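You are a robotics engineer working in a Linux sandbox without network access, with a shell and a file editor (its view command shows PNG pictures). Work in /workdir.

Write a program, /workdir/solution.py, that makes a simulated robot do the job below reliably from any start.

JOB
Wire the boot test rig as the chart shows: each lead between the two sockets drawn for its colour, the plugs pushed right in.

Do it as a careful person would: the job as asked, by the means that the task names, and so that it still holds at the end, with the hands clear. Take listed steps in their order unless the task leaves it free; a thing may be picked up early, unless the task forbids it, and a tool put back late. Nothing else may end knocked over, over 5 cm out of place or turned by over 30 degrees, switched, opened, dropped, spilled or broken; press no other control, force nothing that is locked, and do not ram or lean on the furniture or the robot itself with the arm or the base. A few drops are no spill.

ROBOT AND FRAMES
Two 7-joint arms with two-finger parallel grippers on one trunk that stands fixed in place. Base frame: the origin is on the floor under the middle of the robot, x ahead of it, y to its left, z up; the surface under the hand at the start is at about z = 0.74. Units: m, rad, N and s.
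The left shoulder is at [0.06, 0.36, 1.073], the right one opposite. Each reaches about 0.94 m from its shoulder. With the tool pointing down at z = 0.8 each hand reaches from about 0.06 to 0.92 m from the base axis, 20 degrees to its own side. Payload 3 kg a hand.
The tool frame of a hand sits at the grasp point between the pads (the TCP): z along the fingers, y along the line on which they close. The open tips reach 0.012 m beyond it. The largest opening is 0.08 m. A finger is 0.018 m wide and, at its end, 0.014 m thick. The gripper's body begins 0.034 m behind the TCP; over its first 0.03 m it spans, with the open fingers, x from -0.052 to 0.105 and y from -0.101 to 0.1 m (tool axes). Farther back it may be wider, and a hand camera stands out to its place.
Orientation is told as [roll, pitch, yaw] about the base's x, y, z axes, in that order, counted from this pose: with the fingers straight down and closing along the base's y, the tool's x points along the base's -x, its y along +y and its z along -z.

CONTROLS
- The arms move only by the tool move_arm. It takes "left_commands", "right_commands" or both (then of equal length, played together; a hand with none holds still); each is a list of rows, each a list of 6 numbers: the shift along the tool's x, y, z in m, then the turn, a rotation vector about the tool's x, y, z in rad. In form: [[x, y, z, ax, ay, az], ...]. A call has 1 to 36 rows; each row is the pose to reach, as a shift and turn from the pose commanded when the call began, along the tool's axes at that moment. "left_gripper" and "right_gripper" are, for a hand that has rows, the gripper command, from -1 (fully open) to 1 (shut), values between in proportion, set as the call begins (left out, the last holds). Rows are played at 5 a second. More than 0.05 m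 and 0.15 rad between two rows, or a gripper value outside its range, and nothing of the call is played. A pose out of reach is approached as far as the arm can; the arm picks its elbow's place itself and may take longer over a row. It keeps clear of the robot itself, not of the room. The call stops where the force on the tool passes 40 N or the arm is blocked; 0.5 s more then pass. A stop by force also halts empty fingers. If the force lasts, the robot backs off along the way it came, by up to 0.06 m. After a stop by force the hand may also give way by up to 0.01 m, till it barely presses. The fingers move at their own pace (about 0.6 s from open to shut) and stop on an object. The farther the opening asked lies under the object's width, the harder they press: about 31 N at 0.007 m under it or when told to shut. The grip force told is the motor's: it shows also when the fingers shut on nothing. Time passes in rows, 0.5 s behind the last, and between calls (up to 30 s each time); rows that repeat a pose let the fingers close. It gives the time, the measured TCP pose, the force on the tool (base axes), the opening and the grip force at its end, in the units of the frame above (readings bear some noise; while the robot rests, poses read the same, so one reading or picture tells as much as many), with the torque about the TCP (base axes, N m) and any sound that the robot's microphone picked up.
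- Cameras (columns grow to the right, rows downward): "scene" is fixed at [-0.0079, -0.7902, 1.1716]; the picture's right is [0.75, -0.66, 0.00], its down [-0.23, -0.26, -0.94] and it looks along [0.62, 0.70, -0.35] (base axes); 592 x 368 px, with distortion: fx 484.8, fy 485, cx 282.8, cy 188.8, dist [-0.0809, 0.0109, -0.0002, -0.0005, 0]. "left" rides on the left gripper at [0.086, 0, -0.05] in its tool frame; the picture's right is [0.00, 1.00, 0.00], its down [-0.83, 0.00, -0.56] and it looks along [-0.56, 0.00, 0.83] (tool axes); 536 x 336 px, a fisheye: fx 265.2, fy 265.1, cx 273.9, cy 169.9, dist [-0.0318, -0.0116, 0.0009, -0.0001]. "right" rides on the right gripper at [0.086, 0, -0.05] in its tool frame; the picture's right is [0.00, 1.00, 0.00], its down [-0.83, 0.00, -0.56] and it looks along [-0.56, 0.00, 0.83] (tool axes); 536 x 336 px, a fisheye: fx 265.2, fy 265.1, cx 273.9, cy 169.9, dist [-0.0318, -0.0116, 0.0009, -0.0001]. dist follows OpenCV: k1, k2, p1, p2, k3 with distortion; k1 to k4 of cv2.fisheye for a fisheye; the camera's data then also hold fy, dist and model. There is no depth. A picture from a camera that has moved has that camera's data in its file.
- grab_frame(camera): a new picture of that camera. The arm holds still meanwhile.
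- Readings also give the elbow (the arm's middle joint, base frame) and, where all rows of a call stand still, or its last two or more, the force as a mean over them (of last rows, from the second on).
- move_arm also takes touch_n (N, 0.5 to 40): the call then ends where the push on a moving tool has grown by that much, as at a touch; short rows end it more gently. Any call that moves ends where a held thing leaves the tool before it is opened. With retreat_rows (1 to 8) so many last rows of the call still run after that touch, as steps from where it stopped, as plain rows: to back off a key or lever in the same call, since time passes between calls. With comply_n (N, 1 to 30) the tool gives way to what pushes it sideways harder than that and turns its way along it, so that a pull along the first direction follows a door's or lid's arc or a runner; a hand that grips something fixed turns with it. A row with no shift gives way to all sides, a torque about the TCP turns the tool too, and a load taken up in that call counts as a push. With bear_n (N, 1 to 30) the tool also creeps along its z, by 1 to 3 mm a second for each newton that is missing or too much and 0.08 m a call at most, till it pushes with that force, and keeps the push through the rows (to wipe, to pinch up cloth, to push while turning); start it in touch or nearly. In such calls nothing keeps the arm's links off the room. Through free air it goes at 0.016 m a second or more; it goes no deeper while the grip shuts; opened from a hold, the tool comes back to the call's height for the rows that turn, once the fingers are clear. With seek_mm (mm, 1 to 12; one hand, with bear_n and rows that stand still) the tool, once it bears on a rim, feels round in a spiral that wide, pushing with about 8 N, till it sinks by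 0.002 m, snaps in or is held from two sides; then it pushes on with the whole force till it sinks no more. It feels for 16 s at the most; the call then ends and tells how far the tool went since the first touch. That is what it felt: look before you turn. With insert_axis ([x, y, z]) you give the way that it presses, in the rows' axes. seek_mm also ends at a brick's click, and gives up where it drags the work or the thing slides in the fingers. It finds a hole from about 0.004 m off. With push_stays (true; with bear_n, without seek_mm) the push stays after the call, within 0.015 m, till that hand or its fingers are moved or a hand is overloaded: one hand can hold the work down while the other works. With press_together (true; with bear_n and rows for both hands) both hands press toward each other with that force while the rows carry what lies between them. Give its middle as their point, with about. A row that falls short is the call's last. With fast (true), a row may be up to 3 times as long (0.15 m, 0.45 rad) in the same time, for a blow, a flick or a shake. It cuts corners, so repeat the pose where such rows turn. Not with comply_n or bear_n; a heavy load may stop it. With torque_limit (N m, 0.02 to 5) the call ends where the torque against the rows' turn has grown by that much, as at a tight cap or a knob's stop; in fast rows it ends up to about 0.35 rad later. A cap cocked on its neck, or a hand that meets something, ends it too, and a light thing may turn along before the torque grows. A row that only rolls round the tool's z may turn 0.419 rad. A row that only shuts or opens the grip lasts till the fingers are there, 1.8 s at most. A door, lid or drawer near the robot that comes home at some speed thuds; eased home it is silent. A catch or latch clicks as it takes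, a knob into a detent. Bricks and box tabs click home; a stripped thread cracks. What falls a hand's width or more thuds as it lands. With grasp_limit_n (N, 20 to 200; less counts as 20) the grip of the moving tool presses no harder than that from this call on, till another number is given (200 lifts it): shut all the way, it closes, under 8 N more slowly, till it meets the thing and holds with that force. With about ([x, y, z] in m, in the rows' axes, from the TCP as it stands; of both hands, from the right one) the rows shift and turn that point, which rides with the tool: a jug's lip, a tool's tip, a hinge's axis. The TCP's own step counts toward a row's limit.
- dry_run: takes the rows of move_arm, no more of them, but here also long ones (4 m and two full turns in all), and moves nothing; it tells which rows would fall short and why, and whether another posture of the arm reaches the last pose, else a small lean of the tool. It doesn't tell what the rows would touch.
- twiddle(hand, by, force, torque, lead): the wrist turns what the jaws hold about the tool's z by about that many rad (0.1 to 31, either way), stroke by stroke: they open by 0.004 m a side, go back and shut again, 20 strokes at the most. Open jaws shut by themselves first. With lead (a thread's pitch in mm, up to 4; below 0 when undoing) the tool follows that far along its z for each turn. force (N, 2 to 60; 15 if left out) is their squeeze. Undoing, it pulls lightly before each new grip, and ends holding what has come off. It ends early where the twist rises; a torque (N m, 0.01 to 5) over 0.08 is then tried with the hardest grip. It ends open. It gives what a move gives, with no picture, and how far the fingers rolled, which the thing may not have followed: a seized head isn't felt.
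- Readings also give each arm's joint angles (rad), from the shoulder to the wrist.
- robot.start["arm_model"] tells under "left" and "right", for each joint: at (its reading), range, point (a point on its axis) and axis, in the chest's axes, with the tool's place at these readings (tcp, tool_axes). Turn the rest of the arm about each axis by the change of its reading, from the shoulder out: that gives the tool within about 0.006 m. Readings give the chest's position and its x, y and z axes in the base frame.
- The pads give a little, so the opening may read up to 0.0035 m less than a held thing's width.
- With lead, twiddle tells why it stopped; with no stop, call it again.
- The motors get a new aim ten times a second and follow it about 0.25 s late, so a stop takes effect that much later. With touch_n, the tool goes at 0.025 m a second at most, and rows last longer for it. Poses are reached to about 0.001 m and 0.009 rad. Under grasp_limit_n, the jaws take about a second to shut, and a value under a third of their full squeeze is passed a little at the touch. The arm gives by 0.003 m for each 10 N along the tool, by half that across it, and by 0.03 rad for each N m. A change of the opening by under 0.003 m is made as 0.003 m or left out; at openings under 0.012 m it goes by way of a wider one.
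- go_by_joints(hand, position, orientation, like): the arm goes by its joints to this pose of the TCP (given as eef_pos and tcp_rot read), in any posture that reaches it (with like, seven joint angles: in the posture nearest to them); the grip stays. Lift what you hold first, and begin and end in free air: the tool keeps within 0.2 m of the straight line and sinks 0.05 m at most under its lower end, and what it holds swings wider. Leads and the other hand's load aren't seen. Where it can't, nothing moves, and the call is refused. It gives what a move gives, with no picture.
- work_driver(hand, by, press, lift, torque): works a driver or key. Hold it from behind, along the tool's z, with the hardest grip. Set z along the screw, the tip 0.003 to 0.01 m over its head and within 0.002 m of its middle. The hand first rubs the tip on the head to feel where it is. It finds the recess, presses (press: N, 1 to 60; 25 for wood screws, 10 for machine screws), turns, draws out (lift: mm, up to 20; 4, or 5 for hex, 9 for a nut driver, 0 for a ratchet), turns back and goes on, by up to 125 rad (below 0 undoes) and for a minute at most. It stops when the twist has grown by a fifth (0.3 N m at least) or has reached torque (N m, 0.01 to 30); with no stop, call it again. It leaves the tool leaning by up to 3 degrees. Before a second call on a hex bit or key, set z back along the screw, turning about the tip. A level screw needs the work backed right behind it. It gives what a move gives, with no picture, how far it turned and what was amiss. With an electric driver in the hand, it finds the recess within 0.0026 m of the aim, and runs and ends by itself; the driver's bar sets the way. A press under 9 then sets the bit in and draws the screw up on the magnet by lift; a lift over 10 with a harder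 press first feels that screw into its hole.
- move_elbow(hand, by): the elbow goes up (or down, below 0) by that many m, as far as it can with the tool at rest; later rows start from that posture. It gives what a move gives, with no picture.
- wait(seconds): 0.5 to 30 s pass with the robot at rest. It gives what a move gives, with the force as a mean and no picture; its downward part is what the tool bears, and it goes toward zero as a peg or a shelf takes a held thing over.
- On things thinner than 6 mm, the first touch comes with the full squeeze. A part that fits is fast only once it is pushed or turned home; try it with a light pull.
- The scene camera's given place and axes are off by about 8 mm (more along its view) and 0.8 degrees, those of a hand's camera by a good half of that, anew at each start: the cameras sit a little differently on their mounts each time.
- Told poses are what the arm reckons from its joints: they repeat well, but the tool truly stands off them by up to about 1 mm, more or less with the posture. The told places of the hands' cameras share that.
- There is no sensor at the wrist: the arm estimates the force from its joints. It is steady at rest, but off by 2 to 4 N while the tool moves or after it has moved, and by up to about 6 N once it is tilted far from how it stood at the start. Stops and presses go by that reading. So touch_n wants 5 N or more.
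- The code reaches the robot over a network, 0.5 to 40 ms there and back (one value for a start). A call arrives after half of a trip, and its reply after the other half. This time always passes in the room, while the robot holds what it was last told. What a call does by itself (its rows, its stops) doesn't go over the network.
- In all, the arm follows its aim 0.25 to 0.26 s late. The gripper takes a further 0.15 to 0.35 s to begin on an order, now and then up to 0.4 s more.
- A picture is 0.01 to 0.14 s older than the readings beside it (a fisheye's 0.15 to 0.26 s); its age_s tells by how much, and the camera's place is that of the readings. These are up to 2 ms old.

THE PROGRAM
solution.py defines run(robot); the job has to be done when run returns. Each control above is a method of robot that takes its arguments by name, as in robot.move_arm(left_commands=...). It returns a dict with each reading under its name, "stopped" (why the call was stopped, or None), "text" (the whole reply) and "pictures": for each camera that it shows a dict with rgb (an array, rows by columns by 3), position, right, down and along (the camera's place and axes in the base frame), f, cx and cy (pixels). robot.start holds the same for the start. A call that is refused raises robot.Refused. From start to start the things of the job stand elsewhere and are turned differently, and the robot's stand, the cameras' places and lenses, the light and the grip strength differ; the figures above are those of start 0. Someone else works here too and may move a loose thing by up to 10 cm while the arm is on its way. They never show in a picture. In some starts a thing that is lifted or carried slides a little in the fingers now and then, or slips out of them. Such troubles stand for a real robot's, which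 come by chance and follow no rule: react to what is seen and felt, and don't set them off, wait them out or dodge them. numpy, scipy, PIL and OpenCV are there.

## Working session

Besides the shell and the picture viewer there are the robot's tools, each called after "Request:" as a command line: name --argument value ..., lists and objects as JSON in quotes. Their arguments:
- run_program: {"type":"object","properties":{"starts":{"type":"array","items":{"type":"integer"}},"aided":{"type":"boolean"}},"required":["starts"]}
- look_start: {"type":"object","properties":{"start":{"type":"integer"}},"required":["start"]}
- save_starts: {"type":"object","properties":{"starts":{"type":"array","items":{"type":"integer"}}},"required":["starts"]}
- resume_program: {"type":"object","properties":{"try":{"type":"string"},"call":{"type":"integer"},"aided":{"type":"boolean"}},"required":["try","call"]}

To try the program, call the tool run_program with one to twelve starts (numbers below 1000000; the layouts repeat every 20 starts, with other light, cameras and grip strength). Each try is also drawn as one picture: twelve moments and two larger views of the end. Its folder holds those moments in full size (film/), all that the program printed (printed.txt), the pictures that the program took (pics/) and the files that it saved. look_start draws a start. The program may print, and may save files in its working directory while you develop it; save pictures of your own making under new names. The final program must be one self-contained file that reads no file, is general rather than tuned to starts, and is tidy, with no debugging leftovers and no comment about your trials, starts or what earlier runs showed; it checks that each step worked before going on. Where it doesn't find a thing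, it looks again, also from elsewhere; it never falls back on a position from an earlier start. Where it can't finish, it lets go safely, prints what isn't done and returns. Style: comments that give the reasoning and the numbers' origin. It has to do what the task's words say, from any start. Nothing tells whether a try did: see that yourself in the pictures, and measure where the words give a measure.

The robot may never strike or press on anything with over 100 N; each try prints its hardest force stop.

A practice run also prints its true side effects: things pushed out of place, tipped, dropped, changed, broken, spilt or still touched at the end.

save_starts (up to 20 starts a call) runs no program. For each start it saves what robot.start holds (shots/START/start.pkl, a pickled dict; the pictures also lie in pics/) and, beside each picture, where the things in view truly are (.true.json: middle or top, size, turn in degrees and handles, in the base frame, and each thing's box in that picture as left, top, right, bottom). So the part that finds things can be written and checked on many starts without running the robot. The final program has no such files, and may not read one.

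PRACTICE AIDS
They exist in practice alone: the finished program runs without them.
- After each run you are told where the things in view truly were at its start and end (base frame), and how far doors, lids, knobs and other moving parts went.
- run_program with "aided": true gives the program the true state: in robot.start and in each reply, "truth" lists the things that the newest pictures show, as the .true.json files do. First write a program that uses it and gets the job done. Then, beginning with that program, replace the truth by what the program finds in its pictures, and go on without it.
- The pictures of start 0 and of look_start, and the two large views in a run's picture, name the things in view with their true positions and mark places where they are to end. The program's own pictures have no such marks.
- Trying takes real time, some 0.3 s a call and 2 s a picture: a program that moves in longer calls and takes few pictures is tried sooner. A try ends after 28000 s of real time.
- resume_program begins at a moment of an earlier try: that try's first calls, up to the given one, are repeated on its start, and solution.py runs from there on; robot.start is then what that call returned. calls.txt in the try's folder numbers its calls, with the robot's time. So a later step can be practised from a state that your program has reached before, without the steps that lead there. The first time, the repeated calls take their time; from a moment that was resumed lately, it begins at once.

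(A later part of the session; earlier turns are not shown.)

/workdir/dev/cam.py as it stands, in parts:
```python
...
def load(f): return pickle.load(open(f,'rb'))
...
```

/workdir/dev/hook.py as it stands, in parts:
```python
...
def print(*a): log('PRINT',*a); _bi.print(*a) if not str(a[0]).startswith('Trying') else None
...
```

```bash
cd /workdir && cat src/e_plan.py
```

```text
# ----------------------------------------------------------------------------
# Where the fingers can go.
# ----------------------------------------------------------------------------

HAND_GAP = 0.006  # hand to instrument: three times the error of their poses
CABLE_WIDTH = 0.004


def opening_for(width):
    return width + 2 * SIDE_GAP


def on_bench(place, yaw, lean):
    """The pose with the finger tips on a place on the bench."""
    return np.r_[place + UP * tip_drop(lean), yaw, lean]


def grip_pose(plug):
    return advanced(on_bench(plug.middle, plug.yaw, LEAN), SHAPES[plug.colour].length / 2 - GRIP_BACK)


def grip_clearance(rig, plug):
    return rig.hand_clearance(grip_pose(plug), opening_for(SHAPES[plug.colour].width))


def pinch_ground(width):
    """Points (ahead, left) that two open fingers stand on or sweep."""
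    half = opening_for(width) / 2 + FINGER_THICKNESS
    return lattice((-0.01, 0.01), (-half, half), step=0.002)


def grip_ground(shape):
    """The same for a plug's grip, with its front half: a cable over that would be carried along."""
    front = lattice((0.0, shape.length / 2 + shape.pin / 2), (-shape.width / 2 - 0.005, shape.width / 2 + 0.005), step=0.002)
    return np.vstack([pinch_ground(shape.width) - [0.001, 0.0], front])


def grip_room(bench, plug):
    """How near anything else comes to the grip; under 1 mm it is in the way."""
    ground = placed(grip_ground(SHAPES[plug.colour]), (*plug.middle[:2], plug.yaw))
    return bench.read(bench.free_room(plug, 10), ground).min()


def pinches(bench, plug, farthest, room):
    """(pose, opening, distance from the plug) wherever its body or cable can be pinched, the nearest first."""
    for k in (0, *range(7, min(len(plug.cable) - 2, 1 + int(farthest / TRACE_STEP)))):
        along = plug.cable[k - 2] - plug.cable[k + 2] if k else heading(plug.yaw)
        place, yaw = plug.cable[k], np.arctan2(along[1], along[0])
        width = CABLE_WIDTH if k else SHAPES[plug.colour].width
        ground = placed(pinch_ground(width), (*place[:2], yaw))
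        if bench.read(bench.free_room(plug, k + 10), ground).min() < room or bench.read(bench.open_top, ground).mean() < 0.9:
            continue
        for turn, lean in ((0.0, 0.0), (np.pi, 0.0), (0.0, LEAN), (np.pi, LEAN)):
            pose = advanced(on_bench(place, yaw + turn, lean), -FINGER_TIP * np.sin(lean))
            if bench.rig.hand_clearance(pose, opening_for(width)) > HAND_GAP:
                yield pose, opening_for(width), k * TRACE_STEP


def tows(overview, bench, plug, socket, farthest, room):
    """(pinch, release, opening) of ways to lay a plug down before its socket."""
    for pose, opening, behind in islice(pinches(bench, plug, farthest, room), 12):
        behind = min(behind, 0.12)  # the pinch stays over the bench; a longer piece of cable bends anyway
        rest = resting_place(overview, plug.colour, socket, behind)
        reverse = np.pi if np.cos(pose[3] - plug.yaw) < 0 else 0.0
        goal = np.r_[rest.middle[:2] - behind * heading(rest.yaw)[:2], pose[2], rest.yaw + reverse, pose[4]]
        if bench.rig.hand_clearance(goal, opening) > HAND_GAP:
            yield pose, goal, opening


def rakes(bench, plug):
    """(start, end) of strokes with shut fingers that draw a plug away from the panels."""
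    rig = bench.rig
    yaw = rig.nearest_heading(plug.middle)
    room = bench.free_room(plug, 0)
    sole = lattice((-0.009, 0.009), (-FINGER_THICKNESS, FINGER_THICKNESS), step=0.002)
    body = plug.middle + lattice((-1, 1), step=0.2) * heading(plug.yaw) * SHAPES[plug.colour].length / 2
    # Behind the body's middle, the stroke also turns the pin toward the panels.
    for k in (3, 4, 5, 2, 6, 8, 10, 12, 0):
        for beyond in (0.020, 0.025, 0.030) if k < len(plug.cable) else ():
            place = plug.cable[k] + beyond * heading(yaw)
            ground = placed(sole, (*place[:2], yaw))
            to_body = np.linalg.norm(ground[0][:, None] - body[:, :2], axis=2).min() - SHAPES[plug.colour].width / 2
            if min(bench.read(room, ground).min(), to_body) < 0.003:
                continue
            for lean in (0.0, LEAN):
                start = advanced(on_bench(place, yaw, lean), -FINGER_TIP * np.sin(lean))
                # Half the hand's width and 2 cm: from there a plug can be gripped at any heading.
                short = 0.121 - rig.clearance(plug.cable[k][None])
                end = advanced(start, -np.clip(short, 0.015, 0.07) - (beyond - 0.013))
                if all(rig.hand_clearance(pose, 0.0) > HAND_GAP for pose in np.linspace(start, end, 4)):
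                    yield start, end


def resting_place(bench, colour, socket, behind=0.0):
    """The freest place before a socket to lay a plug down, with so much bench behind it."""
    mouth, yaw = bench.rig.mouth(socket)
    spots = np.array([(out, left, turn) for turn in np.linspace(-0.6, 0.6, 5)
                      for out, left in lattice((0.10, 0.22 - behind), (-0.15, 0.15), step=0.01)])
    poses = np.c_[placed(spots[:, :2] * [-1, 1], (*mouth[:2], yaw))[0], yaw + spots[:, 2]]
    room = bench.read(bench.free_room() * bench.bench, placed(grip_ground(SHAPES[colour])[::3], poses)).min(1)
    # Room beyond 2 cm is of no use; 10 cm of way count as much as 8 mm of it.
    worth = np.minimum(room, 0.02) - 0.08 * np.hypot(spots[:, 0] - 0.13, spots[:, 1]) - 0.004 * abs(spots[:, 2])
    for x, y, way in poses[np.argsort(-worth)]:
        plug = Plug(colour, np.array([x, y, bench.rig.table_z]), way, 0.0, None)
        if grip_clearance(bench.rig, plug) > 3 * HAND_GAP:
            return plug
    raise Setback("there is no place to lay the plug down")
```

```bash
cd /workdir && cat src/f_job.py
```

```text
# ----------------------------------------------------------------------------
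# The job.
# ----------------------------------------------------------------------------

FLUSH = 0.002  # a plug that stands out less is home: twice the error of the measurement
PUSH_LIMIT = 37.0  # N: plugs take up to 25, friction adds to that, and the arm stops at 40
SLIDE = 0.03  # an instrument slides back by up to this much, to the rail behind it
SURE = 0.8  # plugs in plain view score 0.9 to 1.2, doubled cables up to 0.75
NEARER_HAND = {"black": "left", "red": "right", "yellow": "left", "white": "right"}
SUNK = 0.0018  # a light tap takes a pin 2.5 mm or more into its socket; on the rim, taps agree to 0.5 mm
# Taps, in mm to the left and up. A socket takes a pin that is 1.2 mm off, and the height is the less sure.
TAPS = ((4.5, 0), (0, 0), (0, -2), (0, 2), (-1.8, -1), (1.8, -1), (-1.8, 1), (1.8, 1), (0, -4), (0, 4),
        (-1.8, -3), (1.8, -3), (-1.8, 3), (1.8, 3), (-3.6, 0), (3.6, -2), (-3.6, -2), (0, -6), (0, 6))

# A loose plug with the two maps that show it, and the sockets that it may go to.
Sighting = namedtuple("Sighting", "overview bench plug sockets")


class Job:
    def __init__(self, robot):
        self.rig = Rig()
        self.hands = {side: Hand(robot, side, self.rig) for side in ("left", "right")}
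        self.hand = self.hands["right"]
        self.pushed = set()  # the sockets whose plug has snapped in or stood a full push
        self.home = set()  # the sockets whose plug was seen to sit flush
        self.tried = []  # the poses at which the fingers have come down for the present plug

    def use(self, hand):
        """One hand works at a time; the other waits aside."""
        if hand is not self.hand:
            self.hand.park()
            self.hand = hand

    # --- Looking -------------------------------------------------------------

    def find_instruments(self, names):
        """Searches from over the bench's middle, then from other sides; returns the pictures."""
        views, missing = [], list(names)
        for x, y in ((0.38, -0.03), (0.45, 0.10), (0.30, -0.18), (0.50, -0.10), (0.30, 0.15)):
            views.append(self.hand.look_from(np.array([x, y, 1.05]), 0.0, np.radians(12)))
            missing = [name for name in missing if not self.rig.search(views[-1], name)]
            if not missing:
                return views
        raise Setback(f"not found: {', '.join(missing)}")

    def calibrate(self, hand):
        """Pictures from above and from three sides tell the camera's turn from its shift."""
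        self.use(hand)
        for _ in range(3):
            views = self.find_instruments(CASES)
            middle, yaw = self.rig.point("ammeter", -0.08 * hand.sign, SOCKET_HEIGHT), self.rig.front()[1]
            views.append(hand.look_from(middle - 0.15 * heading(yaw) + 0.26 * UP, yaw, np.radians(-20)))
            for turn in (0.8, 0.0, -0.8):
                way = yaw + turn * hand.sign
                views.append(hand.look_from(middle - 0.15 * heading(way) + 0.16 * UP, way, np.radians(8)))
            if self.rig.calibrate(views, hand.mount) < 0.5:
                self.rig.learn_faces(views)
                return
            hand.mount[:] = 0
        raise Setback(f"the {hand.side} camera can't be calibrated")

    def overview(self, left=0.0):
        """Maps the bench from its front edge to the panels, and follows the instruments."""
        middle, yaw = self.rig.front()
        view = self.hand.look_from(middle + turned(yaw) @ [-0.23, left, 0.35], yaw, np.radians(-10))
        for name in CASES:
            self.rig.follow(view, name)
        return BenchMap(view, self.rig, middle + turned(yaw) @ [-0.16, left, 0.0], 0.24, 0.42)

    def close_view(self, point):
        """Maps the bench from straight over a point, where a thing's height does not shift it."""
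        yaw = self.rig.front()[1]
        view = self.hand.look_from(point + turned(yaw) @ [-0.02, 0.0, 0.23], yaw, np.radians(-22))
        return BenchMap(view, self.rig, point, 0.18, 0.22)

    def sight_plugs(self, colour, count):
        """Looks closely at up to so many loose plugs in turn, first at the one farther from the panels."""
        overview = self.overview()
        plugs = overview.plugs(colour)
        middle, yaw = self.rig.front()
        for out, left in ((0.07, 0.0), (0.07, 0.17), (0.07, -0.17), (0.22, 0.3), (0.22, -0.3), (0.25, 0.0)):
            if plugs and plugs[0].score > SURE:
                break
            plugs = distinct(plugs + self.close_view(middle + turned(yaw) @ [-out, left, 0.0]).plugs(colour))
        for rough in sorted(plugs[:count], key=lambda plug: (plug.score < SURE, plug.middle @ heading(yaw))):
            bench = self.close_view(rough.middle)
            near = [plug for plug in bench.plugs(colour) if np.linalg.norm(plug.middle - rough.middle) < 0.025]
            if near:
                yield Sighting(overview, bench, near[0], self.sockets_for(near[0], [p for p in plugs[:count] if p is not rough]))

    def sockets_for(self, plug, others):
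        """The lead's empty sockets, the better one for this plug first."""
        sockets = self.unwired(plug.colour)
        # The lead keeps its U: seen along the pins, the left plug goes to the left socket.
        if others and (others[0].middle - plug.middle) @ turned(plug.yaw)[:, 1] > 0:
            return sockets[::-1]
        return sockets

    def gap(self, socket, colour, side):
        """How far the plug stands out of this socket, or None. Seen from aside, one that lies under it doesn't count."""
        mouth, yaw = self.rig.mouth(socket)
        view = self.hand.look_from(mouth + turned(yaw) @ [-0.12, 0.05 * side, 0.17], yaw, np.radians(-5))
        self.follow(view, socket)
        return plug_gap(view, self.rig, socket, colour)

    def follow(self, view, socket):
        if not self.rig.follow(view, socket[0]):
            raise Setback(f"the {socket[0]} is not in sight")

    # --- Taking a plug -------------------------------------------------------

    def reachable(self, plans):
        """The first plan whose first two poses a hand reaches, or None. That hand is then the one in use."""
        for hand in sorted(self.hands.values(), key=lambda hand: hand is not self.hand) if plans else ():
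            self.use(hand)
            for plan in plans:
                if hand.reaches(*plan[:2]):
                    return plan
        return None

    def choose(self, plans):
        """The same among the plans that don't repeat a try: that would fail in the same way."""
        plan = self.reachable(list(islice((plan for plan in plans if not self.was_tried(plan[0])), 6)))
        if plan:
            self.tried.append(plan[0])
        return plan

    def was_tried(self, pose):
        return any(np.linalg.norm(pose[:2] - old[:2]) < 0.012 and abs(wrapped(pose[3] - old[3])) < 0.3
                   and pose[4] == old[4] for old in self.tried)

    def lower(self, pose, opening):
        """Brings the fingers down to a pose; slowly from the height at which the hand could meet something."""
        hand = self.hand
        pose = hand.wound(pose)
        hand.go(*hand.way_over(pose), rest=1, **hand.fingers(opening))
        hand.go(pose, step=CREEP, touch_n=TOUCH)

    def touch_down(self, pose, opening):
        """Feels for the bench, since the arm's height is up to 2.5 mm off; a plug then sits at a known height."""
        hand = self.hand
        self.lower(raised(pose, 0.004), opening)
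        hand.move(hand.wound(raised(pose, -0.006)), step=0.0012, touch_n=LIGHT_TOUCH)
        hand.ease(-UP)

    def let_go(self, opening):
        """Opens the fingers just enough, for their neighbours' sake, and draws them up."""
        hand = self.hand
        hand.set_opening(opening)
        hand.move(raised(hand.pose(), 0.04), step=0.01)
        hand.move(hand.over(hand.pose()))

    def lay_down(self, pose, opening):
        """Lets go 4 mm over the bench, the thickness of a cable that may lie there."""
        hand = self.hand
        pose = hand.wound(raised(pose, 0.004))
        hand.move(*hand.way_over(pose), step=0.02)
        hand.move(pose, step=CREEP, touch_n=LIGHT_TOUCH)
        self.let_go(opening)

    def rake(self, sighting):
        """Draws a plug away from the panels if the hand has no room over it; says whether it did."""
        _, bench, plug, _ = sighting
        plan = grip_clearance(self.rig, plug) < HAND_GAP and self.choose(rakes(bench, plug))
        if not plan:
            return False
        hand, (start, end) = self.hand, plan
        self.touch_down(start, 0.0)
        stroke = raised(hand.pose(), 0.001)
        hand.move(stroke, stroke + end - start, step=CREEP, touch_n=TOUCH)
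        # Away from the plug before rising, so as not to roll it.
        hand.move(advanced(raised(hand.pose(), 0.004), 0.004), step=0.01)
        hand.move(hand.over(hand.pose()), step=0.02)
        return True

    def tow(self, sighting, farthest, room):
        """Lifts a plug out by its body or cable and lays it before its socket; says whether it did."""
        overview, bench, plug, sockets = sighting
        plan = self.choose(tows(overview, bench, plug, sockets[0], farthest, room))
        if not plan:
            return False
        hand, (pinch, release, opening) = self.hand, plan
        self.touch_down(pinch, opening)
        if hand.set_opening(0.0) < 0.001:
            raise Setback(f"the {plug.colour} lead was missed")
        # Guarded, in case a wired lead is caught too: then all is laid back.
        snagged = hand.move(*hand.way_over(release), step=CREEP, touch_n=TOUCH)
        self.lay_down(pinch if snagged else release, opening)
        return True

    # --- Plugging in ---------------------------------------------------------

    def socket_pose(self, socket, colour, back=0.0):
        """The pose at which a gripped plug's body is so far before its socket."""
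        mouth, yaw = self.rig.mouth(socket)
        return advanced(on_bench(mouth - UP * SHAPES[colour].height / 2, yaw, LEAN), -GRIP_BACK - back)

    def check_hold(self, colour):
        """The pads give up to 3.5 mm; a cable caught beside the plug adds 4."""
        excess = self.hand.reading("gripper_width") - SHAPES[colour].width
        if not -0.0035 < excess < 0.001:
            raise Setback(f"the {colour} plug is not held properly")

    def press(self, yaw, farthest, sag):
        """Pushes on, 4 mm at a time, till the plug snaps in or the force is at its limit.

        A slanting pin wedges: while it resists, the hand sinks by up to sag, and the plug pivots in the pads.
        """
        hand, way = self.hand, heading(yaw)
        for _ in range(int(farthest / 0.004)):
            ahead = min(0.004, (PUSH_LIMIT - hand.push(way)) * GIVE)
            sink = np.clip(sag, -0.003, 0.003) if hand.push(way) > LIGHT_TOUCH else 0.0
            if sink:
                ahead, sag = min(ahead, 0.001), sag - sink
            elif ahead < 0.0007:
                break
            # It gives way to what pushes it aside, as when the instrument turns against its rail.
            aside = hand.push(turned(yaw)[:, 1])
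            if hand.snapped or hand.shove(turned(yaw) @ [ahead, -0.00015 * (aside - np.clip(aside, -3, 3)), -sink], 2):
                break
        hand.ease(way)

    def feel_in(self, home, shape):
        """Taps round the aim till the pin goes in deeper than on the rim, which the first tap finds."""
        hand = self.hand
        waiting, depths = list(TAPS), {}
        while waiting:
            tap = waiting.pop(0)
            aim = home + np.r_[turned(home[3]) @ [0.0, *tap] / 1000, 0, 0]
            clear = advanced(aim, min(depths.values()) - 0.003 if depths else -shape.pin - 0.007)
            if depths:
                hand.go(advanced(hand.pose(), (clear - hand.pose())[:3] @ heading(home[3])), clear, step=0.004, rest=1)
            else:
                hand.go(clear, step=CREEP, rest=1, touch_n=TOUCH)
            hand.move(advanced(aim, 0.003), step=0.001, touch_n=LIGHT_TOUCH)
            depths[tap] = (hand.pose() - home)[:3] @ heading(home[3])
            deepest = max(depths, key=depths.get)
            if hand.snapped or depths[tap] > min(depths.values()) + SUNK:
                return True
            if depths[deepest] > min(depths.values()) + SUNK:
                del depths[deepest]
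                waiting.insert(0, deepest)
        hand.move(advanced(hand.pose(), -0.04), step=CREEP)
        return False

    def insert(self, socket, colour):
        """Carries the held plug to its socket and pushes it in."""
        hand, shape = self.hand, SHAPES[colour]
        hand.go(*hand.way_over(self.socket_pose(socket, colour, 0.08)), step=0.025, rest=2)
        self.check_hold(colour)
        self.follow(hand.view(), socket)
        # A second look from near by, where the arm's error is that of the push.
        hand.go(hand.wound(raised(self.socket_pose(socket, colour, 0.045), 0.03)), step=0.015, rest=2)
        self.follow(hand.view(), socket)
        home = hand.wound(self.socket_pose(socket, colour))
        hand.go(advanced(home, -shape.pin - 0.015), step=CREEP, touch_n=TOUCH)
        self.check_hold(colour)
        hand.snapped = False
        if not self.feel_in(home, shape):
            raise Setback(f"the {colour} plug did not find its socket")
        # A plug whose tail was propped up on the bench is held nose down, and finds the socket
        # with the hand too high. Its tip is some 1.7 times that excess lower than its middle.
        excess = hand.pose()[2] - home[2]
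        self.press(home[3], shape.pin + PUSH_LIMIT * GIVE + SLIDE + 0.012, 1.7 * excess if excess > 0.0015 else 0.0)
        self.rig.filled.add(socket)
        if hand.snapped:
            self.pushed.add(socket)
        self.let_go(opening_for(shape.width) + 0.003)

    def push_home(self, socket, colour, gap):
        """Shuts the fingers round the sleeve, where they bear on the body's shoulder and can't slide."""
        mouth, yaw = self.rig.mouth(socket)
        shape = SHAPES[colour]
        edge = tool_axes(yaw, LEAN) @ [-FINGER_WIDTH / 2, 0.0, FINGER_TIP]  # the tips' front edge
        pose = np.r_[mouth - edge - heading(yaw) * (gap + shape.length + 0.002), yaw, LEAN]
        if not self.reachable([(pose, advanced(pose, gap + 0.01))]):
            raise Setback(f"no hand reaches the {colour} plug")
        self.lower(pose, 0.024)
        self.hand.set_opening(0.0)
        self.hand.snapped = False
        # A plug that is less than half in droops, and is lifted on the way.
        self.press(yaw, gap + PUSH_LIMIT * GIVE + SLIDE, -0.003 if gap > shape.pin / 2 else 0.0)
        self.pushed.add(socket)
        self.let_go(0.024)

    def check_socket(self, socket, colour):
        """A plug is home if it looks flush, and has snapped in or stood a full push on its shoulder."""
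        self.home.discard(socket)
        for pushes_left in (2, 1, 0):
            gap = self.gap(socket, colour, self.hand.sign)
            if gap is None or gap > FLUSH and socket in self.pushed:
                # A cable may cross the line of sight.
                gaps = [g for g in (gap, self.gap(socket, colour, -self.hand.sign)) if g is not None]
                gap = min(gaps, default=None)
            if gap is None:
                self.rig.filled.discard(socket)
                self.pushed.discard(socket)
                raise Setback(f"the {colour} plug is not in its socket")
            self.rig.filled.add(socket)
            if gap < FLUSH and socket in self.pushed:
                self.home.add(socket)
                return
            if pushes_left:
                self.push_home(socket, colour, max(gap, 0.0035))
        raise Setback(f"the {colour} plug stands out by {1000 * gap:.0f} mm")

    def plug_in(self, sighting, room):
        """Takes a plug from where it lies to a socket; says whether it could be gripped there."""
        overview, bench, plug, sockets = sighting
        colour, opening = plug.colour, opening_for(SHAPES[plug.colour].width)
        plan = (grip_clearance(self.rig, plug) > HAND_GAP and grip_room(bench, plug) >= room and self.choose(
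            (grip_pose(plug), self.socket_pose(socket, colour, -SLIDE), socket) for socket in sockets))
        if not plan:
            return False
        hand, (grip, _, socket) = self.hand, plan
        self.touch_down(grip, opening)
        hand.set_opening(0.0)
        self.check_hold(colour)
        try:
            hand.go(hand.over(hand.pose()), step=0.015)
            self.insert(socket, colour)
        except Setback:
            self.lay_down(grip_pose(resting_place(overview, colour, socket)), opening)
            raise
        self.tried.clear()
        self.check_socket(socket, colour)
        return True

    def advance(self, colour):
        """One step toward wiring this lead; says whether there was any to take."""
        for socket in self.rig.filled.intersection(self.unwired(colour)):
            self.check_socket(socket, colour)
            return True
        # The surest means first. The last two put up with a finger that comes down on another cable.
        means = (partial(self.plug_in, room=0.001), partial(self.tow, farthest=0.07, room=0.001), self.rake,
                 partial(self.tow, farthest=0.25, room=0.001),
                 partial(self.plug_in, room=0.0), partial(self.tow, farthest=0.25, room=0.0))
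        sightings = []
        for sighting in self.sight_plugs(colour, len(self.unwired(colour))):
            if means[0](sighting):
                return True
            sightings.append(sighting)
        if not sightings:
            raise Setback(f"no loose {colour} plug is in sight")
        return any(step(sighting) for step in means[1:] for sighting in sightings)

    def recover(self):
        """Lets go of anything and rises, so that the next step starts afresh."""
        if self.hand.pose()[2] < self.rig.table_z + TRAVEL_HEIGHT - 0.005:
            self.let_go(0.025)

    def attempt(self, step, *arguments):
        """What the step returns; True after a setback, since another try may help."""
        try:
            return step(*arguments)
        except (Setback, self.hand.robot.Refused) as setback:
            print(f"Trying again: {setback}")
            self.recover()
            return True

    def unwired(self, colour):
        return [socket for socket in CHART[colour] if socket not in self.home]

    def wire_lead(self, colour):
        self.tried.clear()
        for step in range(8):
            if not self.unwired(colour):
                return
            if step == 0:
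                self.use(self.hands[NEARER_HAND[colour]])
            if not self.attempt(self.advance, colour):
                return

    def wire(self):
        for hand in self.hands.values():
            self.calibrate(hand)
        # A lead that resists is left for the next round: by then the others lie differently.
        for _ in range(3):
            for colour in CHART:
                self.wire_lead(colour)
            # Work on one lead may have loosened another.
            for colour, sockets in CHART.items():
                for socket in self.rig.filled.intersection(sockets):
                    self.attempt(self.check_socket, socket, colour)
            if not any(map(self.unwired, CHART)):
                return


def run(robot):
    job = Job(robot)
    try:
        job.wire()
    except (Setback, robot.Refused) as setback:
        print(f"Giving up: {setback}")
        job.recover()
    job.hand.park()
    missing = [f"{colour} into {name} {label}" for colour in CHART for name, label in job.unwired(colour)]
    print("Not done: " + ", ".join(missing) if missing else "All eight plugs are home.")
```

```bash
cd /workdir && cat dev/hook.py dev/mk.sh dev/brief.sh dev/ed.py dev/lib.py dev/show.py dev/t7.py dev/x1.py dev/x2.py; ls runs shots; nproc; free -g
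```

```text
# ================= dev hooks =================
import pickle as _pk, traceback as _tb, time as _tm, builtins as _bi
_LOG=open('log.txt','w')
def log(*a): _bi.print(*a,file=_LOG,flush=True)
def print(*a): log('PRINT',*a); _bi.print(*a) if not str(a[0]).startswith('Trying') else None
_NM={'bench supply':'supply','ammeter':'ammeter','boot dock':'dock'}
class _P:
    def __init__(s,r): s.r=r; s.start=r.start; s.Refused=r.Refused; s.n=0; s.k=0; s.truth=[]; s.t=0; s.tag=''
    def __getattr__(s,name):
        def f(**k):
            s.k+=1
            if s.t>_CAP: raise RuntimeError('dev time cap')
            try: o=getattr(s.r,name)(**k)
            except s.r.Refused as e: log('REFUSED',name,e); raise
            if name=='grab_frame':
                c=k['camera']; s.truth=o.get('truth',[]); j=_J[0]
                fn=f's{s.n:03d}_{c}_{s.tag}'; s.n+=1
                _pk.dump(dict(pic=o['pictures'][c],truth=s.truth,cam=c,mount=j.hands[c].mount.copy(),rig={k:({n:tuple(f) for n,f in v.items()} if k=='faces' else v) for k,v in j.rig.__dict__.items()},last={k:v for k,v in j.hands[c].reply.items() if k!='pictures'}),open(fn+'.pkl','wb')); log(f'  #{s.k} PIC',fn)
                if s.tag=='insert':
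                    p=j.hand.pose()
                    for t in s.truth:
                        if 'plug' in t['name'] and np.linalg.norm(t['centre']-p[:3])<0.03: log('  inhand',np.round((t['centre']-p[:3])@turned(p[3])*1000-([6.5,0,-10.7] if 'white' in t['name'] else [9.5,0,-8.7]),1),t['tilt'])
            elif name=='dry_run':
                if 'every' not in o['text']: log('  dry',o['text'][:130])
            else:
                h=k.get('hand') or('left' if 'left_commands' in k else 'right'); s.t=o['time']
                ex={a:(round(float(b),2) if isinstance(b,float) else b) for a,b in k.items() if 'commands' not in a and a not in('insert_axis','like','position','orientation')}
                log(f"  #{s.k} {s.t:.1f} {h[0]} n{len(k.get(h+'_commands',[]))} {ex or ''} p{o[h+'_eef_pos']} r{np.round(o[h+'_tcp_rot'],2).tolist()} F{o[h+'_wrist_force']} w{o[h+'_gripper_width']} {'HEARD '+str(o['heard']) if o.get('heard') else ''} {('STOP '+o['stopped'].split('; the comm')[0].replace('the force on the tool changed by as much as was asked','touch').replace('stopped in row ','').replace(' hand)',')')) if o['stopped'] else ''}")
            return o
        return f
_CAP=1000; _J=[None]; _R=[None]
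def _fmt(x):
    if isinstance(x,Plug): return f'<{x.colour} {np.round(x.middle[:2],3).tolist()} {np.degrees(x.yaw):.0f} s{x.score:.2f} n{0 if x.cable is None else len(x.cable)}{_err(x)}>'
    if isinstance(x,Hand): return x.side
    if isinstance(x,(BenchMap,View,Rig)): return ''
    if isinstance(x,np.ndarray): return str(np.round(x,3).tolist())
    if isinstance(x,(list,tuple)): return '('+' '.join(map(_fmt,x))+')'
    if isinstance(x,(float,np.floating)): return f'{x:.4f}'
    return str(x)
def _err(p):
    T=[t for t in _R[0].truth if t['name'].startswith(p.colour) and 'plug' in t['name']]
    if not T or p.cable is None: return ''
    t=min(T,key=lambda t:np.linalg.norm(t['centre']-p.middle)); d=(t['centre']-p.middle)@turned(p.yaw)*1000-[0 if p.colour=='white' else 3.5,0,0]
    return f" err {d[0]:.1f} {d[1]:.1f} z{d[2]:.1f} {(np.degrees(p.yaw)-t['yaw'])%180-90:.0f}d t{t['tilt']}"
def _tpose(n):
    for t in _R[0].truth:
        if _NM.get(t['name'])==n: a=np.radians(t['yaw']+90); return np.r_[(np.array(t['centre'])-0.08*heading(a))[:2],a]
def _wrap(o,name,pre=True,post=False,tag=False,extra=None):
    f=getattr(o,name) if not isinstance(o,dict) else o[name]
    def g(*a,**k):
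        if pre: log(name.upper(),*[_fmt(x) for x in a[1:]])
        if tag: _R[0].tag=name
        r=f(*a,**k)
        if post: log(' ',name,*([] if pre else [_fmt(x) for x in a[1:]]),'->',_fmt(r),extra(a,r) if extra else '')
        return r
    if isinstance(o,dict): o[name]=g
    else: setattr(o,name,g)
def _fe(a,r):
    rig,n=a[0],a[2]; t=_tpose(n)
    if t is None or n not in rig.poses: return f'{_LK[0]:.2f} dz {(rig.levels.get(n,0.74)-0.74)*1000:.1f}'
    d=np.r_[(t-rig.poses[n])[:2],0]@turned(t[2])*1000
    return f'{_LK[0]:.2f} dz {(rig.levels.get(n,0.74)-0.74)*1000:.1f} err {d[0]:.1f} {d[1]:.1f} {np.degrees(t[2]-rig.poses[n][2]):.1f}d'
def _ge(a,r):
    j,so,c,_=a; t=_tpose(so[0]); T=[t for t in _R[0].truth if t['name'].startswith(c) and 'plug' in t['name']]
    if t is None or not T: return ''
    m=panel_points(t,0.74,CASES[so[0]].marks[so[1]].right,0.034); p=min(T,key=lambda t:np.linalg.norm(t['centre']-m))
    return 'true '+str(np.round((m-p['centre'])@turned(t[2])*1000-[14.5 if c=='white' else 11.5,0,0],1).tolist())
for _n in('calibrate','overview','close_view','insert'): _wrap(Job,_n,tag=True)
for _n in('advance','push_home','lay_down','press','touch_down'): _wrap(Job,_n)
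def _tac(name):
    f=getattr(Job,name)
    def g(j,s,**k):
        _TAG[0]=f"{name.upper()} {_fmt(s.plug)} {_fmt(s.sockets)} {' '.join(map(str,k.values()))}"
        r=f(j,s,**k)
        if not r: log('  no',name,_fmt(s.plug),*k.values(),'clear %.3f room %.3f'%(grip_clearance(j.rig,s.plug),grip_room(s.bench,s.plug)))
        return r
    setattr(Job,name,g)
_TAG=['']
for _n in('plug_in','rake','tow'): _tac(_n)
_ch=Job.choose
def _nch(j,plans):
    r=_ch(j,plans)
    if r: log(_TAG[0],j.hand.side,_fmt(r[2]) if len(r)>2 else '')
    return r
Job.choose=_nch
_wrap(Job,'gap',pre=False,post=True,tag=True,extra=_ge)
for _n in('follow','search'): _wrap(Rig,_n,pre=False,post=True,extra=_fe)
_wrap(Rig,'calibrate',pre=False,post=True)
_LK=[0]; _ff=Rig._fit_face
def _nf(*a): r=_ff(*a); _LK[0]=r[0]; return r
Rig._fit_face=_nf
_fi=Job.feel_in
def _nfi(j,home,shape):
    log('FEEL_IN',_fmt(home)); h=j.hand; r=_fi(j,home,shape); log('  felt',r,np.round((h.pose()-home)[:3]@turned(home[3])*1000+[shape.pin*1000,0,0],1)); return r
Job.feel_in=_nfi
_oi=Job.__init__
def _ni(s,r): _oi(s,r); _J[0]=s
Job.__init__=_ni
_run=run
def run(robot):
    _R[0]=_P(robot); t0=_tm.process_time()
    try: _run(_R[0])
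    except Exception: log(_tb.format_exc()); _bi.print(_tb.format_exc()[-60:])
    log('END sim',_R[0].t,'calls',_R[0].k,'cpu',round(_tm.process_time()-t0))
#!/bin/bash
# mk.sh [final]
cd /workdir; python - "$@" <<'P'
import glob,sys
s='\n'.join(open(f).read().rstrip('\n')+'\n' for f in sorted(glob.glob('src/*.py')))
if 'final' not in sys.argv: s+=open('dev/hook.py').read()
open('solution.py','w').write(s); compile(s,'s','exec')
P
wc -l solution.py
#!/bin/bash
# brief.sh dir [from to]
grep -E "^(PRINT|PLUG_IN|RAKE|TOW|FLIP|STOW|FETCH|PUSH_HOME|END|REFUSED|  gap|  felt F)|HEARD|follow.*False|STOP.*(passed|blocked|left the|seek|sank|felt)" $1/log.txt | sed -E 's/p\[.*F\[[^]]*\]//; s/stopped in row//; s/the force on the tool passed its limit at/LIMIT/; s/\(the readings.*//; s/ err [^>]*>/>/; s/PRINT Trying again:/!/; s/ \(\(.*\)\)//; s/ 0\.001 / /' | awk '/^  gap/{split($0,a,"-> "); v=a[2]+0; if(a[2]!~/^None/ && v<0.002)next} /HEARD snap/{printf " +snap@%s",$2; next} {printf "\n%s",substr($0,1,100)} END{print ""}' | sed -n "${2:-1},${3:-50}p"
def rep(f,a,b):
    f='/workdir/src/'+f if '/' not in f else f
    s=open(f).read(); assert s.count(a)==1,(f,s.count(a),a); open(f,'w').write(s.replace(a,b))
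def between(f,a,b,new):
    f='/workdir/src/'+f if '/' not in f else f
    s=open(f).read(); i=s.index(a); j=s.index(b,i+1) if b else len(s); open(f,'w').write(s[:i]+new+s[j:])
import sys,glob,time,pickle,os
exec(''.join(open(f).read() for f in sorted(glob.glob('/workdir/src/*.py'))))
def load(f): return pickle.load(open(f,'rb'))
NM={'bench supply':'supply','ammeter':'ammeter','boot dock':'dock'}
def tpose(T): return {NM[t['name']]:np.r_[(np.array(t['centre'])-0.08*heading(np.radians(t['yaw']+90)))[:2],np.radians(t['yaw']+90)] for t in T if t['name'] in NM}
def restore(f):
    d=load(f); rig=Rig(); rig.__dict__.update(d['rig']); rig.faces={n:Face(0,f[0.002],f[0.001]) if isinstance(f,dict) else Face(*f) for n,f in rig.faces.items()}; return d,rig,View(d['pic'],d['mount'],d['last'][d['cam']+'_gripper_width'])
def tool(d):
    h=d['cam']; return np.array(d['last'][h+'_eef_pos']),Rotation.from_euler('xyz',d['last'][h+'_tcp_rot']).as_matrix()@tool_axes(0,0)
import pickle,sys,cv2,numpy as np,os
# show.py out scale cols files...
out,sc,cols=sys.argv[1],float(sys.argv[2]),int(sys.argv[3]); ims=[]
for f in sys.argv[4:]:
    im=pickle.load(open(f,'rb'))['pic']['rgb'][:,:,::-1].copy() if f.endswith('pkl') else cv2.imread(f)
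    im=cv2.resize(im,(int(536*sc),int(336*sc)),interpolation=cv2.INTER_CUBIC)
    cv2.putText(im,os.path.basename(f)[:-4],(5,18),0,0.55,(0,255,255),1); ims.append(im)
while len(ims)%cols: ims.append(ims[0]*0)
cv2.imwrite(out,np.vstack([np.hstack(ims[i:i+cols]) for i in range(0,len(ims),cols)]))
# t7.py pkl colour : plugs, rooms, picture of the obstacle map
exec(open('/workdir/dev/lib.py').read())
ims=[]
for f,col in zip(sys.argv[1::2],sys.argv[2::2]):
    d,rig,view=restore(f); mid,yaw=rig.front()
    if 'overview' in f: b=BenchMap(view,rig,mid+turned(yaw)@[-0.16,0,0],0.24,0.42)
    else: b=BenchMap(view,rig,np.r_[view.place()[:2]+0.02*heading(yaw)[:2],0.74],0.18,0.22)
    P=b.plugs(col)
    xs,ys=[np.arange(n)*b.CELL+c for n,c in zip(b.seen.shape,b.corner)]
    im=np.clip(view.colours(np.stack(np.meshgrid(xs,ys,[rig.table_z+0.005],indexing='ij'),-1)[:,:,0]),0,255).astype(np.uint8)[:,:,::-1].copy()
    im[~b.open_top]//=2
    for p in P:
        print(f[-24:],np.round(p.middle[:2],3),round(np.degrees(p.yaw)),'s%.2f'%p.score,len(p.cable),'clear %.3f room %.3f'%(grip_clearance(rig,p),grip_room(b,p)))
        for q in p.cable: cv2.circle(im,tuple(np.rint(b._cells(q)).astype(int)),1,(0,255,0),-1)
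    if P: im[b.free_room(P[0],10)==0]=(255,0,255)
    im=im[::-1,::-1]; s=640/im.shape[1]; im=cv2.resize(im,None,fx=s,fy=s); ims.append(np.pad(im,((0,530-im.shape[0]),(0,0),(0,0))))
if len(ims)%2: ims.append(ims[0]*0)
cv2.imwrite('/workdir/v/a.png',np.vstack([np.hstack(ims[i:i+2]) for i in range(0,len(ims),2)]))

def _run(robot):
    job=Job(robot); rig=job.rig; job.hand=job.hands['left']; hand=job.hands['right']; job.calibrate(hand)
    for colour,socket in(('white',('dock','USB')),('red',('ammeter','A'))):
        ov,plugs=job.find_plugs(colour,2); rough=min(plugs,key=lambda p:p.middle[0])
        plug=min(job.close_view(rough.middle).plugs(colour),key=lambda p:np.linalg.norm(p.middle-rough.middle)); sh=SHAPES[colour]
        job.touch_down(grip_pose(plug),opening_for(sh.width)); hand.set_opening(0.0)
        hand.go(*hand.way_over(job.socket_pose(socket,colour,0.09)),step=0.025,rest=2); rig.follow(hand.view(),socket[0])
        home=hand.wound(job.socket_pose(socket,colour)); F=turned(home[3])
        hand.go(hand.over(advanced(home,-0.06)),advanced(home,-sh.pin-0.02),step=0.015,rest=2)
        for l,u in [(0,0)]+[(a,0) for a in(1,-1,2,-2,3,-3,4,-4)]+[(0,a) for a in(1,-1,2,-2,3,-3,4,-4)]+[(0,0)]:
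            h=home+np.r_[F@[0,l/1000,u/1000],0,0]
            hand.move(advanced(h,-sh.pin-0.005),step=0.01,rest=2)
            hand.move(advanced(h,0.001),step=0.001,touch_n=6.0)
            log('PROBE',colour,l,u,np.round((hand.pose()-home)[:3]@F*1000+[sh.pin*1000,0,0],1),hand.reading('wrist_force'))
            hand.move(advanced(h,-sh.pin-0.005),step=0.004)
            if l==0 and u in(0,-4) or l==-4:
                hand.move(advanced(h,-sh.pin-0.03),step=0.01,rest=2); rig.follow(hand.view(),socket[0]); home=hand.wound(job.socket_pose(socket,colour))
                p=hand.pose()
                for t in _R[0].truth:
                    if 'plug' in t['name'] and np.linalg.norm(t['centre']-p[:3])<0.03: log('PROBE inhand',np.round((t['centre']-p[:3])@F*1000,1),t['tilt'])
        hand.move(advanced(home,-sh.pin-0.005),step=0.01,rest=2)
        for k in range(30):
            hand.shove(0.002*heading(home[3]),2)
            log('PROBE push',colour,k,np.round((hand.pose()-home)[:3]@F*1000+[sh.pin*1000,0,0],1),hand.reading('wrist_force'),hand.snapped)
            if hand.snapped or hand.reply['stopped']: break
        hand.snapped=False
        job.let_go(opening_for(sh.width)+0.003); job.gap(socket,colour)

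def run(robot):
    _R[0]=r=_P(robot); j=Job(r); h=j.hands['right']
    c=np.array([0.662,-0.316,0.74]); yaw=np.radians(-12)
    p=np.r_[c+turned(yaw)@[0.01,0.081,0.068-0.018+0.012],yaw+np.pi/2,0]
    h.go(*h.way_over(p),**h.fingers(0.0)); log(h.move(p,step=CREEP,touch_n=10.))
    h.shove(turned(yaw)@[0,-0.078,0],25)
    h.move(h.over(h.pose())); h.look_from(np.array([0.45,-0.25,1.05]),0,0.2)
runs:
002_start0
003_start1
004_start10
004_start17
004_start2
004_start3
005_start12
005_start2
006_start12
007_start12
008_start0
008_start1
008_start2
008_start3
009_start0
009_start1
009_start3
009_start4
009_start5
009_start6
009_start7
009_start8
010_start0
011_start0

shots:
0
1
10
11
12
13
14
15
16
17
18
19
2
3
4
5
6
7
8
9
2
               total        used        free      shared  buff/cache   available
Mem:               3           0           3           0           0           3
Swap:              0           0           0
```

View /workdir/start0/pics/000_scene.png

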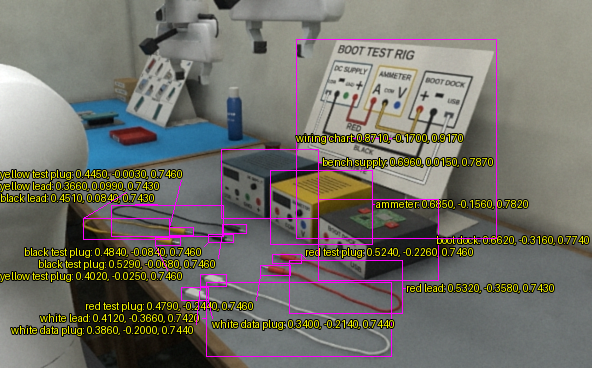

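```bash
cd /workdir && cat dev/tops.py; ls shots/0 shots/0/pics; python -c "
import json;d=json.load(open('shots/0/pics/000_scene.true.json'));print(d if not isinstance(d,list) else d[:20])" | head -c 2500
```

```text
import sys,glob,os; sys.path.insert(0,'dev')
from cam import *
ims=[]
for f in sys.argv[2:]:
    p=load(f)['pic']; o=p['position']*[1,1,0]+[0,0,0.746]
    im=rect(p,o,[0,-1,0],[-1,0,0],(-0.36,0.36),(-0.19,0.19),0.00135); cv2.putText(im,os.path.basename(f)[:-4],(5,15),0,0.5,(255,255,0),1); ims.append(im)
while len(ims)%3: ims.append(ims[0]*0)
cv2.imwrite(sys.argv[1],np.vstack([np.hstack(ims[i:i+3]) for i in range(0,len(ims),3)])[:,:,::-1])
shots/0:
pics
start.pkl

shots/0/pics:
000_left.json
000_left.png
000_left.true.json
000_right.json
000_right.png
000_right.true.json
000_scene.json
000_scene.png
000_scene.true.json
{'time_s': 0.0, 'things': [{'name': 'black lead', 'centre': [0.451, 0.084, 0.743], 'corners': [[0.521, -0.044, 0.746], [0.429, 0.207, 0.742], [0.391, 0.2, 0.742], [0.476, -0.06, 0.746]], 'top_z': 0.747, 'box': [111, 205, 223, 236]}, {'name': 'black test plug', 'centre': [0.484, -0.084, 0.746], 'size': [0.012, 0.012, 0.055], 'yaw': 19.0, 'tilt': 90, 'foot_top_z': [0.74, 0.752], 'box': [208, 234, 233, 242]}, {'name': 'black test plug', 'centre': [0.529, -0.068, 0.746], 'size': [0.012, 0.012, 0.055], 'yaw': 19.0, 'tilt': 90, 'foot_top_z': [0.74, 0.752], 'box': [222, 224, 246, 233]}, {'name': 'red lead', 'centre': [0.532, -0.358, 0.743], 'corners': [[0.563, -0.437, 0.742], [0.533, -0.25, 0.746], [0.489, -0.268, 0.746], [0.524, -0.445, 0.742]], 'top_z': 0.747, 'box': [289, 260, 402, 313]}, {'name': 'red test plug', 'centre': [0.479, -0.244, 0.746], 'size': [0.012, 0.012, 0.055], 'yaw': 22.0, 'tilt': 90, 'foot_top_z': [0.74, 0.752], 'box': [260, 265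, 290, 275]}, {'name': 'red test plug', 'centre': [0.524, -0.226, 0.746], 'size': [0.012, 0.012, 0.055], 'yaw': 22.0, 'tilt': 90, 'foot_top_z': [0.74, 0.752], 'box': [272, 254, 301, 263]}, {'name': 'yellow lead', 'centre': [0.366, 0.099, 0.743], 'corners': [[0.433, 0.019, 0.746], [0.341, 0.186, 0.742], [0.314, 0.168, 0.741], [0.39, -0.002, 0.746]], 'top_z': 0.747, 'box': [83, 218, 169, 239]}, {'name': 'yellow test plug', 'centre': [0.402, -0.025, 0.746], 'size': [0.012, 0.012, 0.055], 'yaw': 27.0, 'tilt': 90, 'foot_top_z': [0.74, 0.752], 'box': [155, 237, 180, 245]}, {'name': 'yellow test plug', 'centre': [0.445, -0.003, 0.746], 'size': [0.012, 0.012, 0.055], 'yaw': 27.0, 'tilt': 90, 'foot_top_z': [0.74, 0.752], 'box': [169, 227, 193, 235]}, {'name': 'white lead', 'centre': [0.412, -0.366, 0.742], 'corners': [[0.467, -0.483, 0.742], [0.392, -0.22, 0.744], [0.346, -0.235, 0.744], [0.438, -0.493, 0.742]], 'top_z': 0.745, 'box': [206, 282, 391, 356]}, {'name': 'white data plug', 'centre': [0.34, -0.214, 0.744], 'size': [0.016, 0.008, 0.047], 'yaw': 17.0, 'tilt': 90, 'foot_top_z': [0.74, 0.748], 'box': [181, 287, 208, 300]}, {'name': 'white data plug', 'centre': [0.386, -0.2, 0.744], 'size': [0.016, 0.008, 0.047], 'yaw': 17.0, 'tilt': 90, 'foot_top_z': [0.74, 0.748], 'box': [200, 274, 226, 286]}, {'name': 'bench supply', 'centre': [0.696, 0.015, 0.787], 'size': [0.16, 0.16, 0.095], 'yaw': -91.0, 'tilt': 0, 'foot_top_z': [0.74, 0.835], 'box': [221, 149, 318, 218]}, {'name': 'ammeter', 'centre': [0.685, -0.156, 0.782], 'siz
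```

```bash
cd /workdir && cat > dev/lay.py <<'E'
import json,cv2,numpy as np,glob
COL={'black':(0,0,0),'red':(0,0,220),'yellow':(0,190,230),'white':(255,255,255)}
ims=[]
for s in range(20):
    T={}
    for f in glob.glob(f'/workdir/shots/{s}/pics/*.true.json'):
        for t in json.load(open(f))['things']: T[(t['name'],tuple(t['centre']))]=t
    T=list(T.values()); am=[t for t in T if t['name']=='ammeter'][0]; c=np.array(am['centre'][:2])-[0.2,0]
    im=np.full((230,390,3),150,np.uint8); k=400
    P=lambda p:(int(195-(p[1]-c[1])*k),int(115-(p[0]-c[0])*k))
    for t in T:
        n=t['name']
        if n in('bench supply','ammeter','boot dock'):
            a=np.radians(t['yaw']); R=np.array([[np.cos(a),-np.sin(a)],[np.sin(a),np.cos(a)]])
            cv2.polylines(im,[np.array([P(np.array(t['centre'][:2])+R@(np.array(t['size'][:2])/2*q)) for q in([1,1],[1,-1],[-1,-1],[-1,1])])],True,(90,40,0),1)
        elif 'lead' in n: cv2.polylines(im,[np.array([P(p) for p in t['corners']])],False,COL[n.split()[0]],2)
        elif 'plug' in n:
            a=np.radians(t['yaw']+90); d=np.array([np.cos(a),np.sin(a)])*0.025; p=np.array(t['centre'][:2]); cv2.line(im,P(p-d),P(p+d),COL[n.split()[0]],4)
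    cv2.putText(im,f"{s} ({am['centre'][0]:.2f},{am['centre'][1]:.2f})",(3,14),0,0.45,(255,0,0),1); cv2.rectangle(im,(0,0),(389,229),(0,0,0)); ims.append(im)
cv2.imwrite('/workdir/v/a.png',np.vstack([np.hstack(ims[i:i+4]) for i in range(0,20,4)]))
E
python dev/lay.py
```

```text
Traceback (most recent call last):
  File "/workdir/dev/lay.py", line 8, in <module>
    T=list(T.values()); am=[t for t in T if t['name']=='ammeter'][0]; c=np.array(am['centre'][:2])-[0.2,0]
                           ~~~~~~~~~~~~~~~~~~~~~~~~~~~~~~~~~~~~~~^^^
IndexError: list index out of range
```

View /workdir/v/a.png

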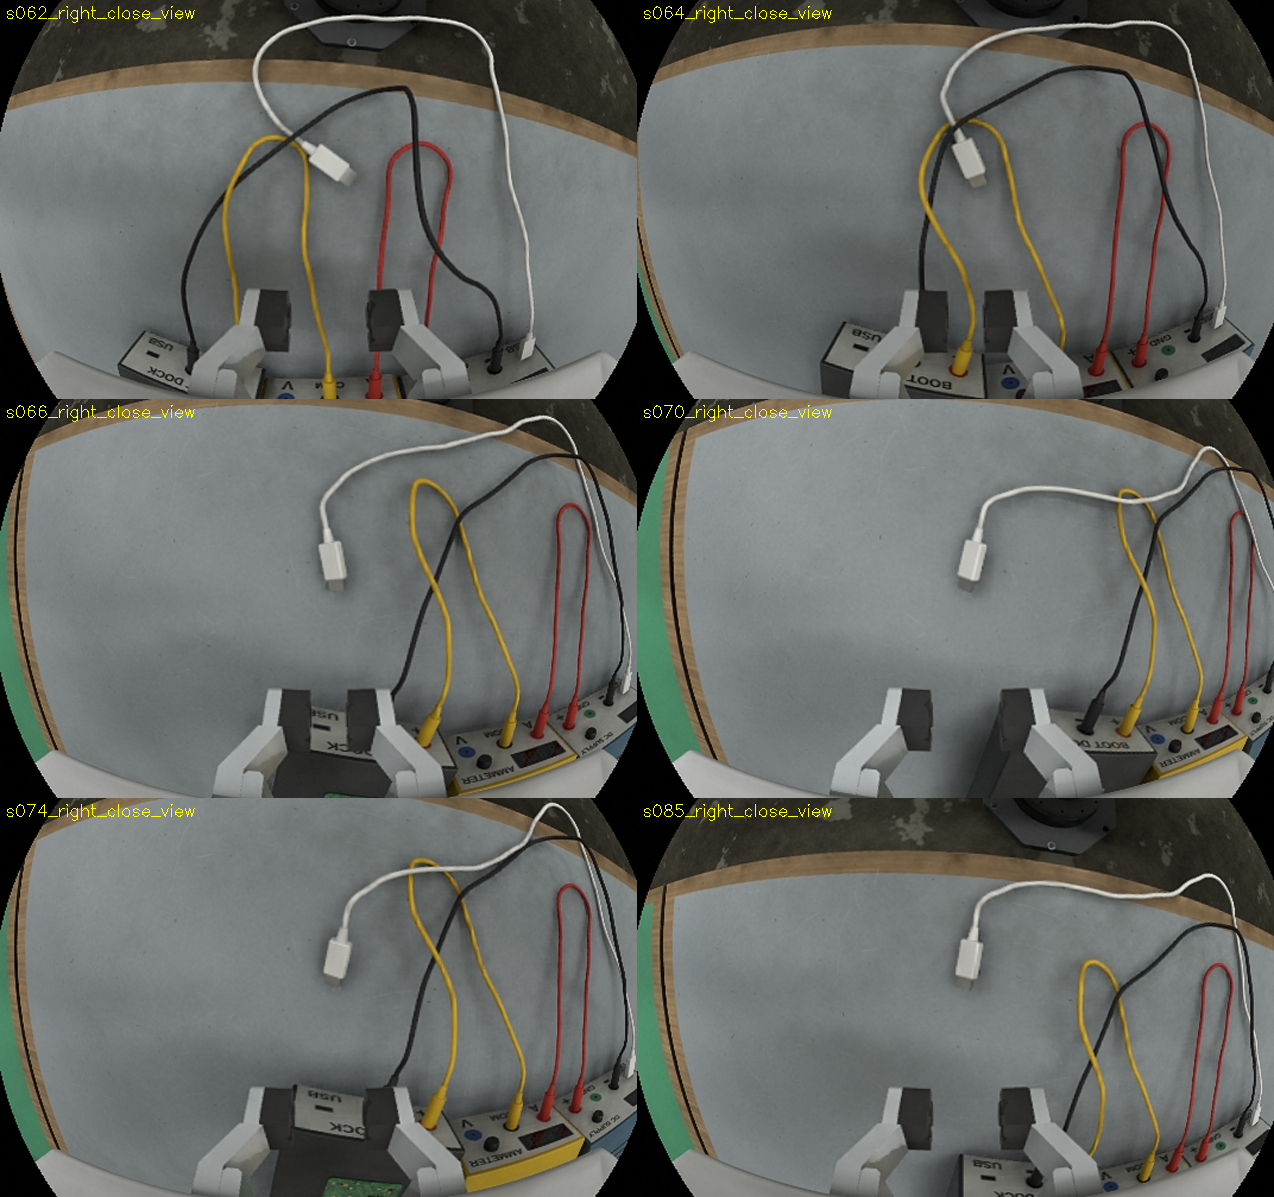

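```bash
cd /workdir && for s in $(seq 0 19); do echo -n "$s:$(cat shots/$s/pics/*.true.json | grep -o '"name": "[a-z ]*"' | sort -u | wc -l) "; done; echo; cat shots/*/pics/*.true.json | grep -o '"name": "[a-z ]*"' | sort | uniq -c
```

```text
0:12 1:11 2:12 3:11 4:12 5:11 6:11 7:11 8:12 9:11 10:12 11:12 12:11 13:9 14:11 15:11 16:11 17:12 18:11 19:12 
     57 "name": "ammeter"
     57 "name": "bench supply"
     60 "name": "black lead"
    120 "name": "black test plug"
     60 "name": "boot dock"
     60 "name": "red lead"
    120 "name": "red test plug"
    120 "name": "white data plug"
     60 "name": "white lead"
      3 "name": "wire spool"
     21 "name": "wiring chart"
     60 "name": "yellow lead"
    120 "name": "yellow test plug"
```

View /workdir/shots/13/pics/000_scene.png

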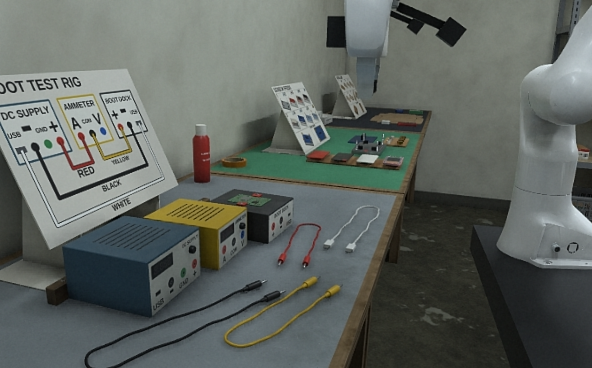

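```bash
cd /workdir && sed -i "s/am=\[t for t in T if t\['name'\]=='ammeter'\]\[0\]; c=np.array(am\['centre'\]\[:2\])-\[0.2,0\]/am=[t for t in T if t['name']=='boot dock'][0]; c=np.array(am['centre'][:2])-[0.2,-0.16]/" dev/lay.py && python dev/lay.py; grep -l "wire spool" shots/*/pics/*.true.json; python -c "
import json;d=json.load(open('shots/13/pics/000_scene.true.json'));print([(t['name'],t['centre']) for t in d['things'] if 'plug' not in t['name']])"
```

```text
shots/17/pics/000_left.true.json
shots/17/pics/000_right.true.json
shots/17/pics/000_scene.true.json
[('black lead', [0.658, 0.106, 0.743]), ('red lead', [0.545, -0.293, 0.743]), ('yellow lead', [0.526, 0.038, 0.743]), ('white lead', [0.435, -0.431, 0.742]), ('boot dock', [0.679, -0.321, 0.774])]
```

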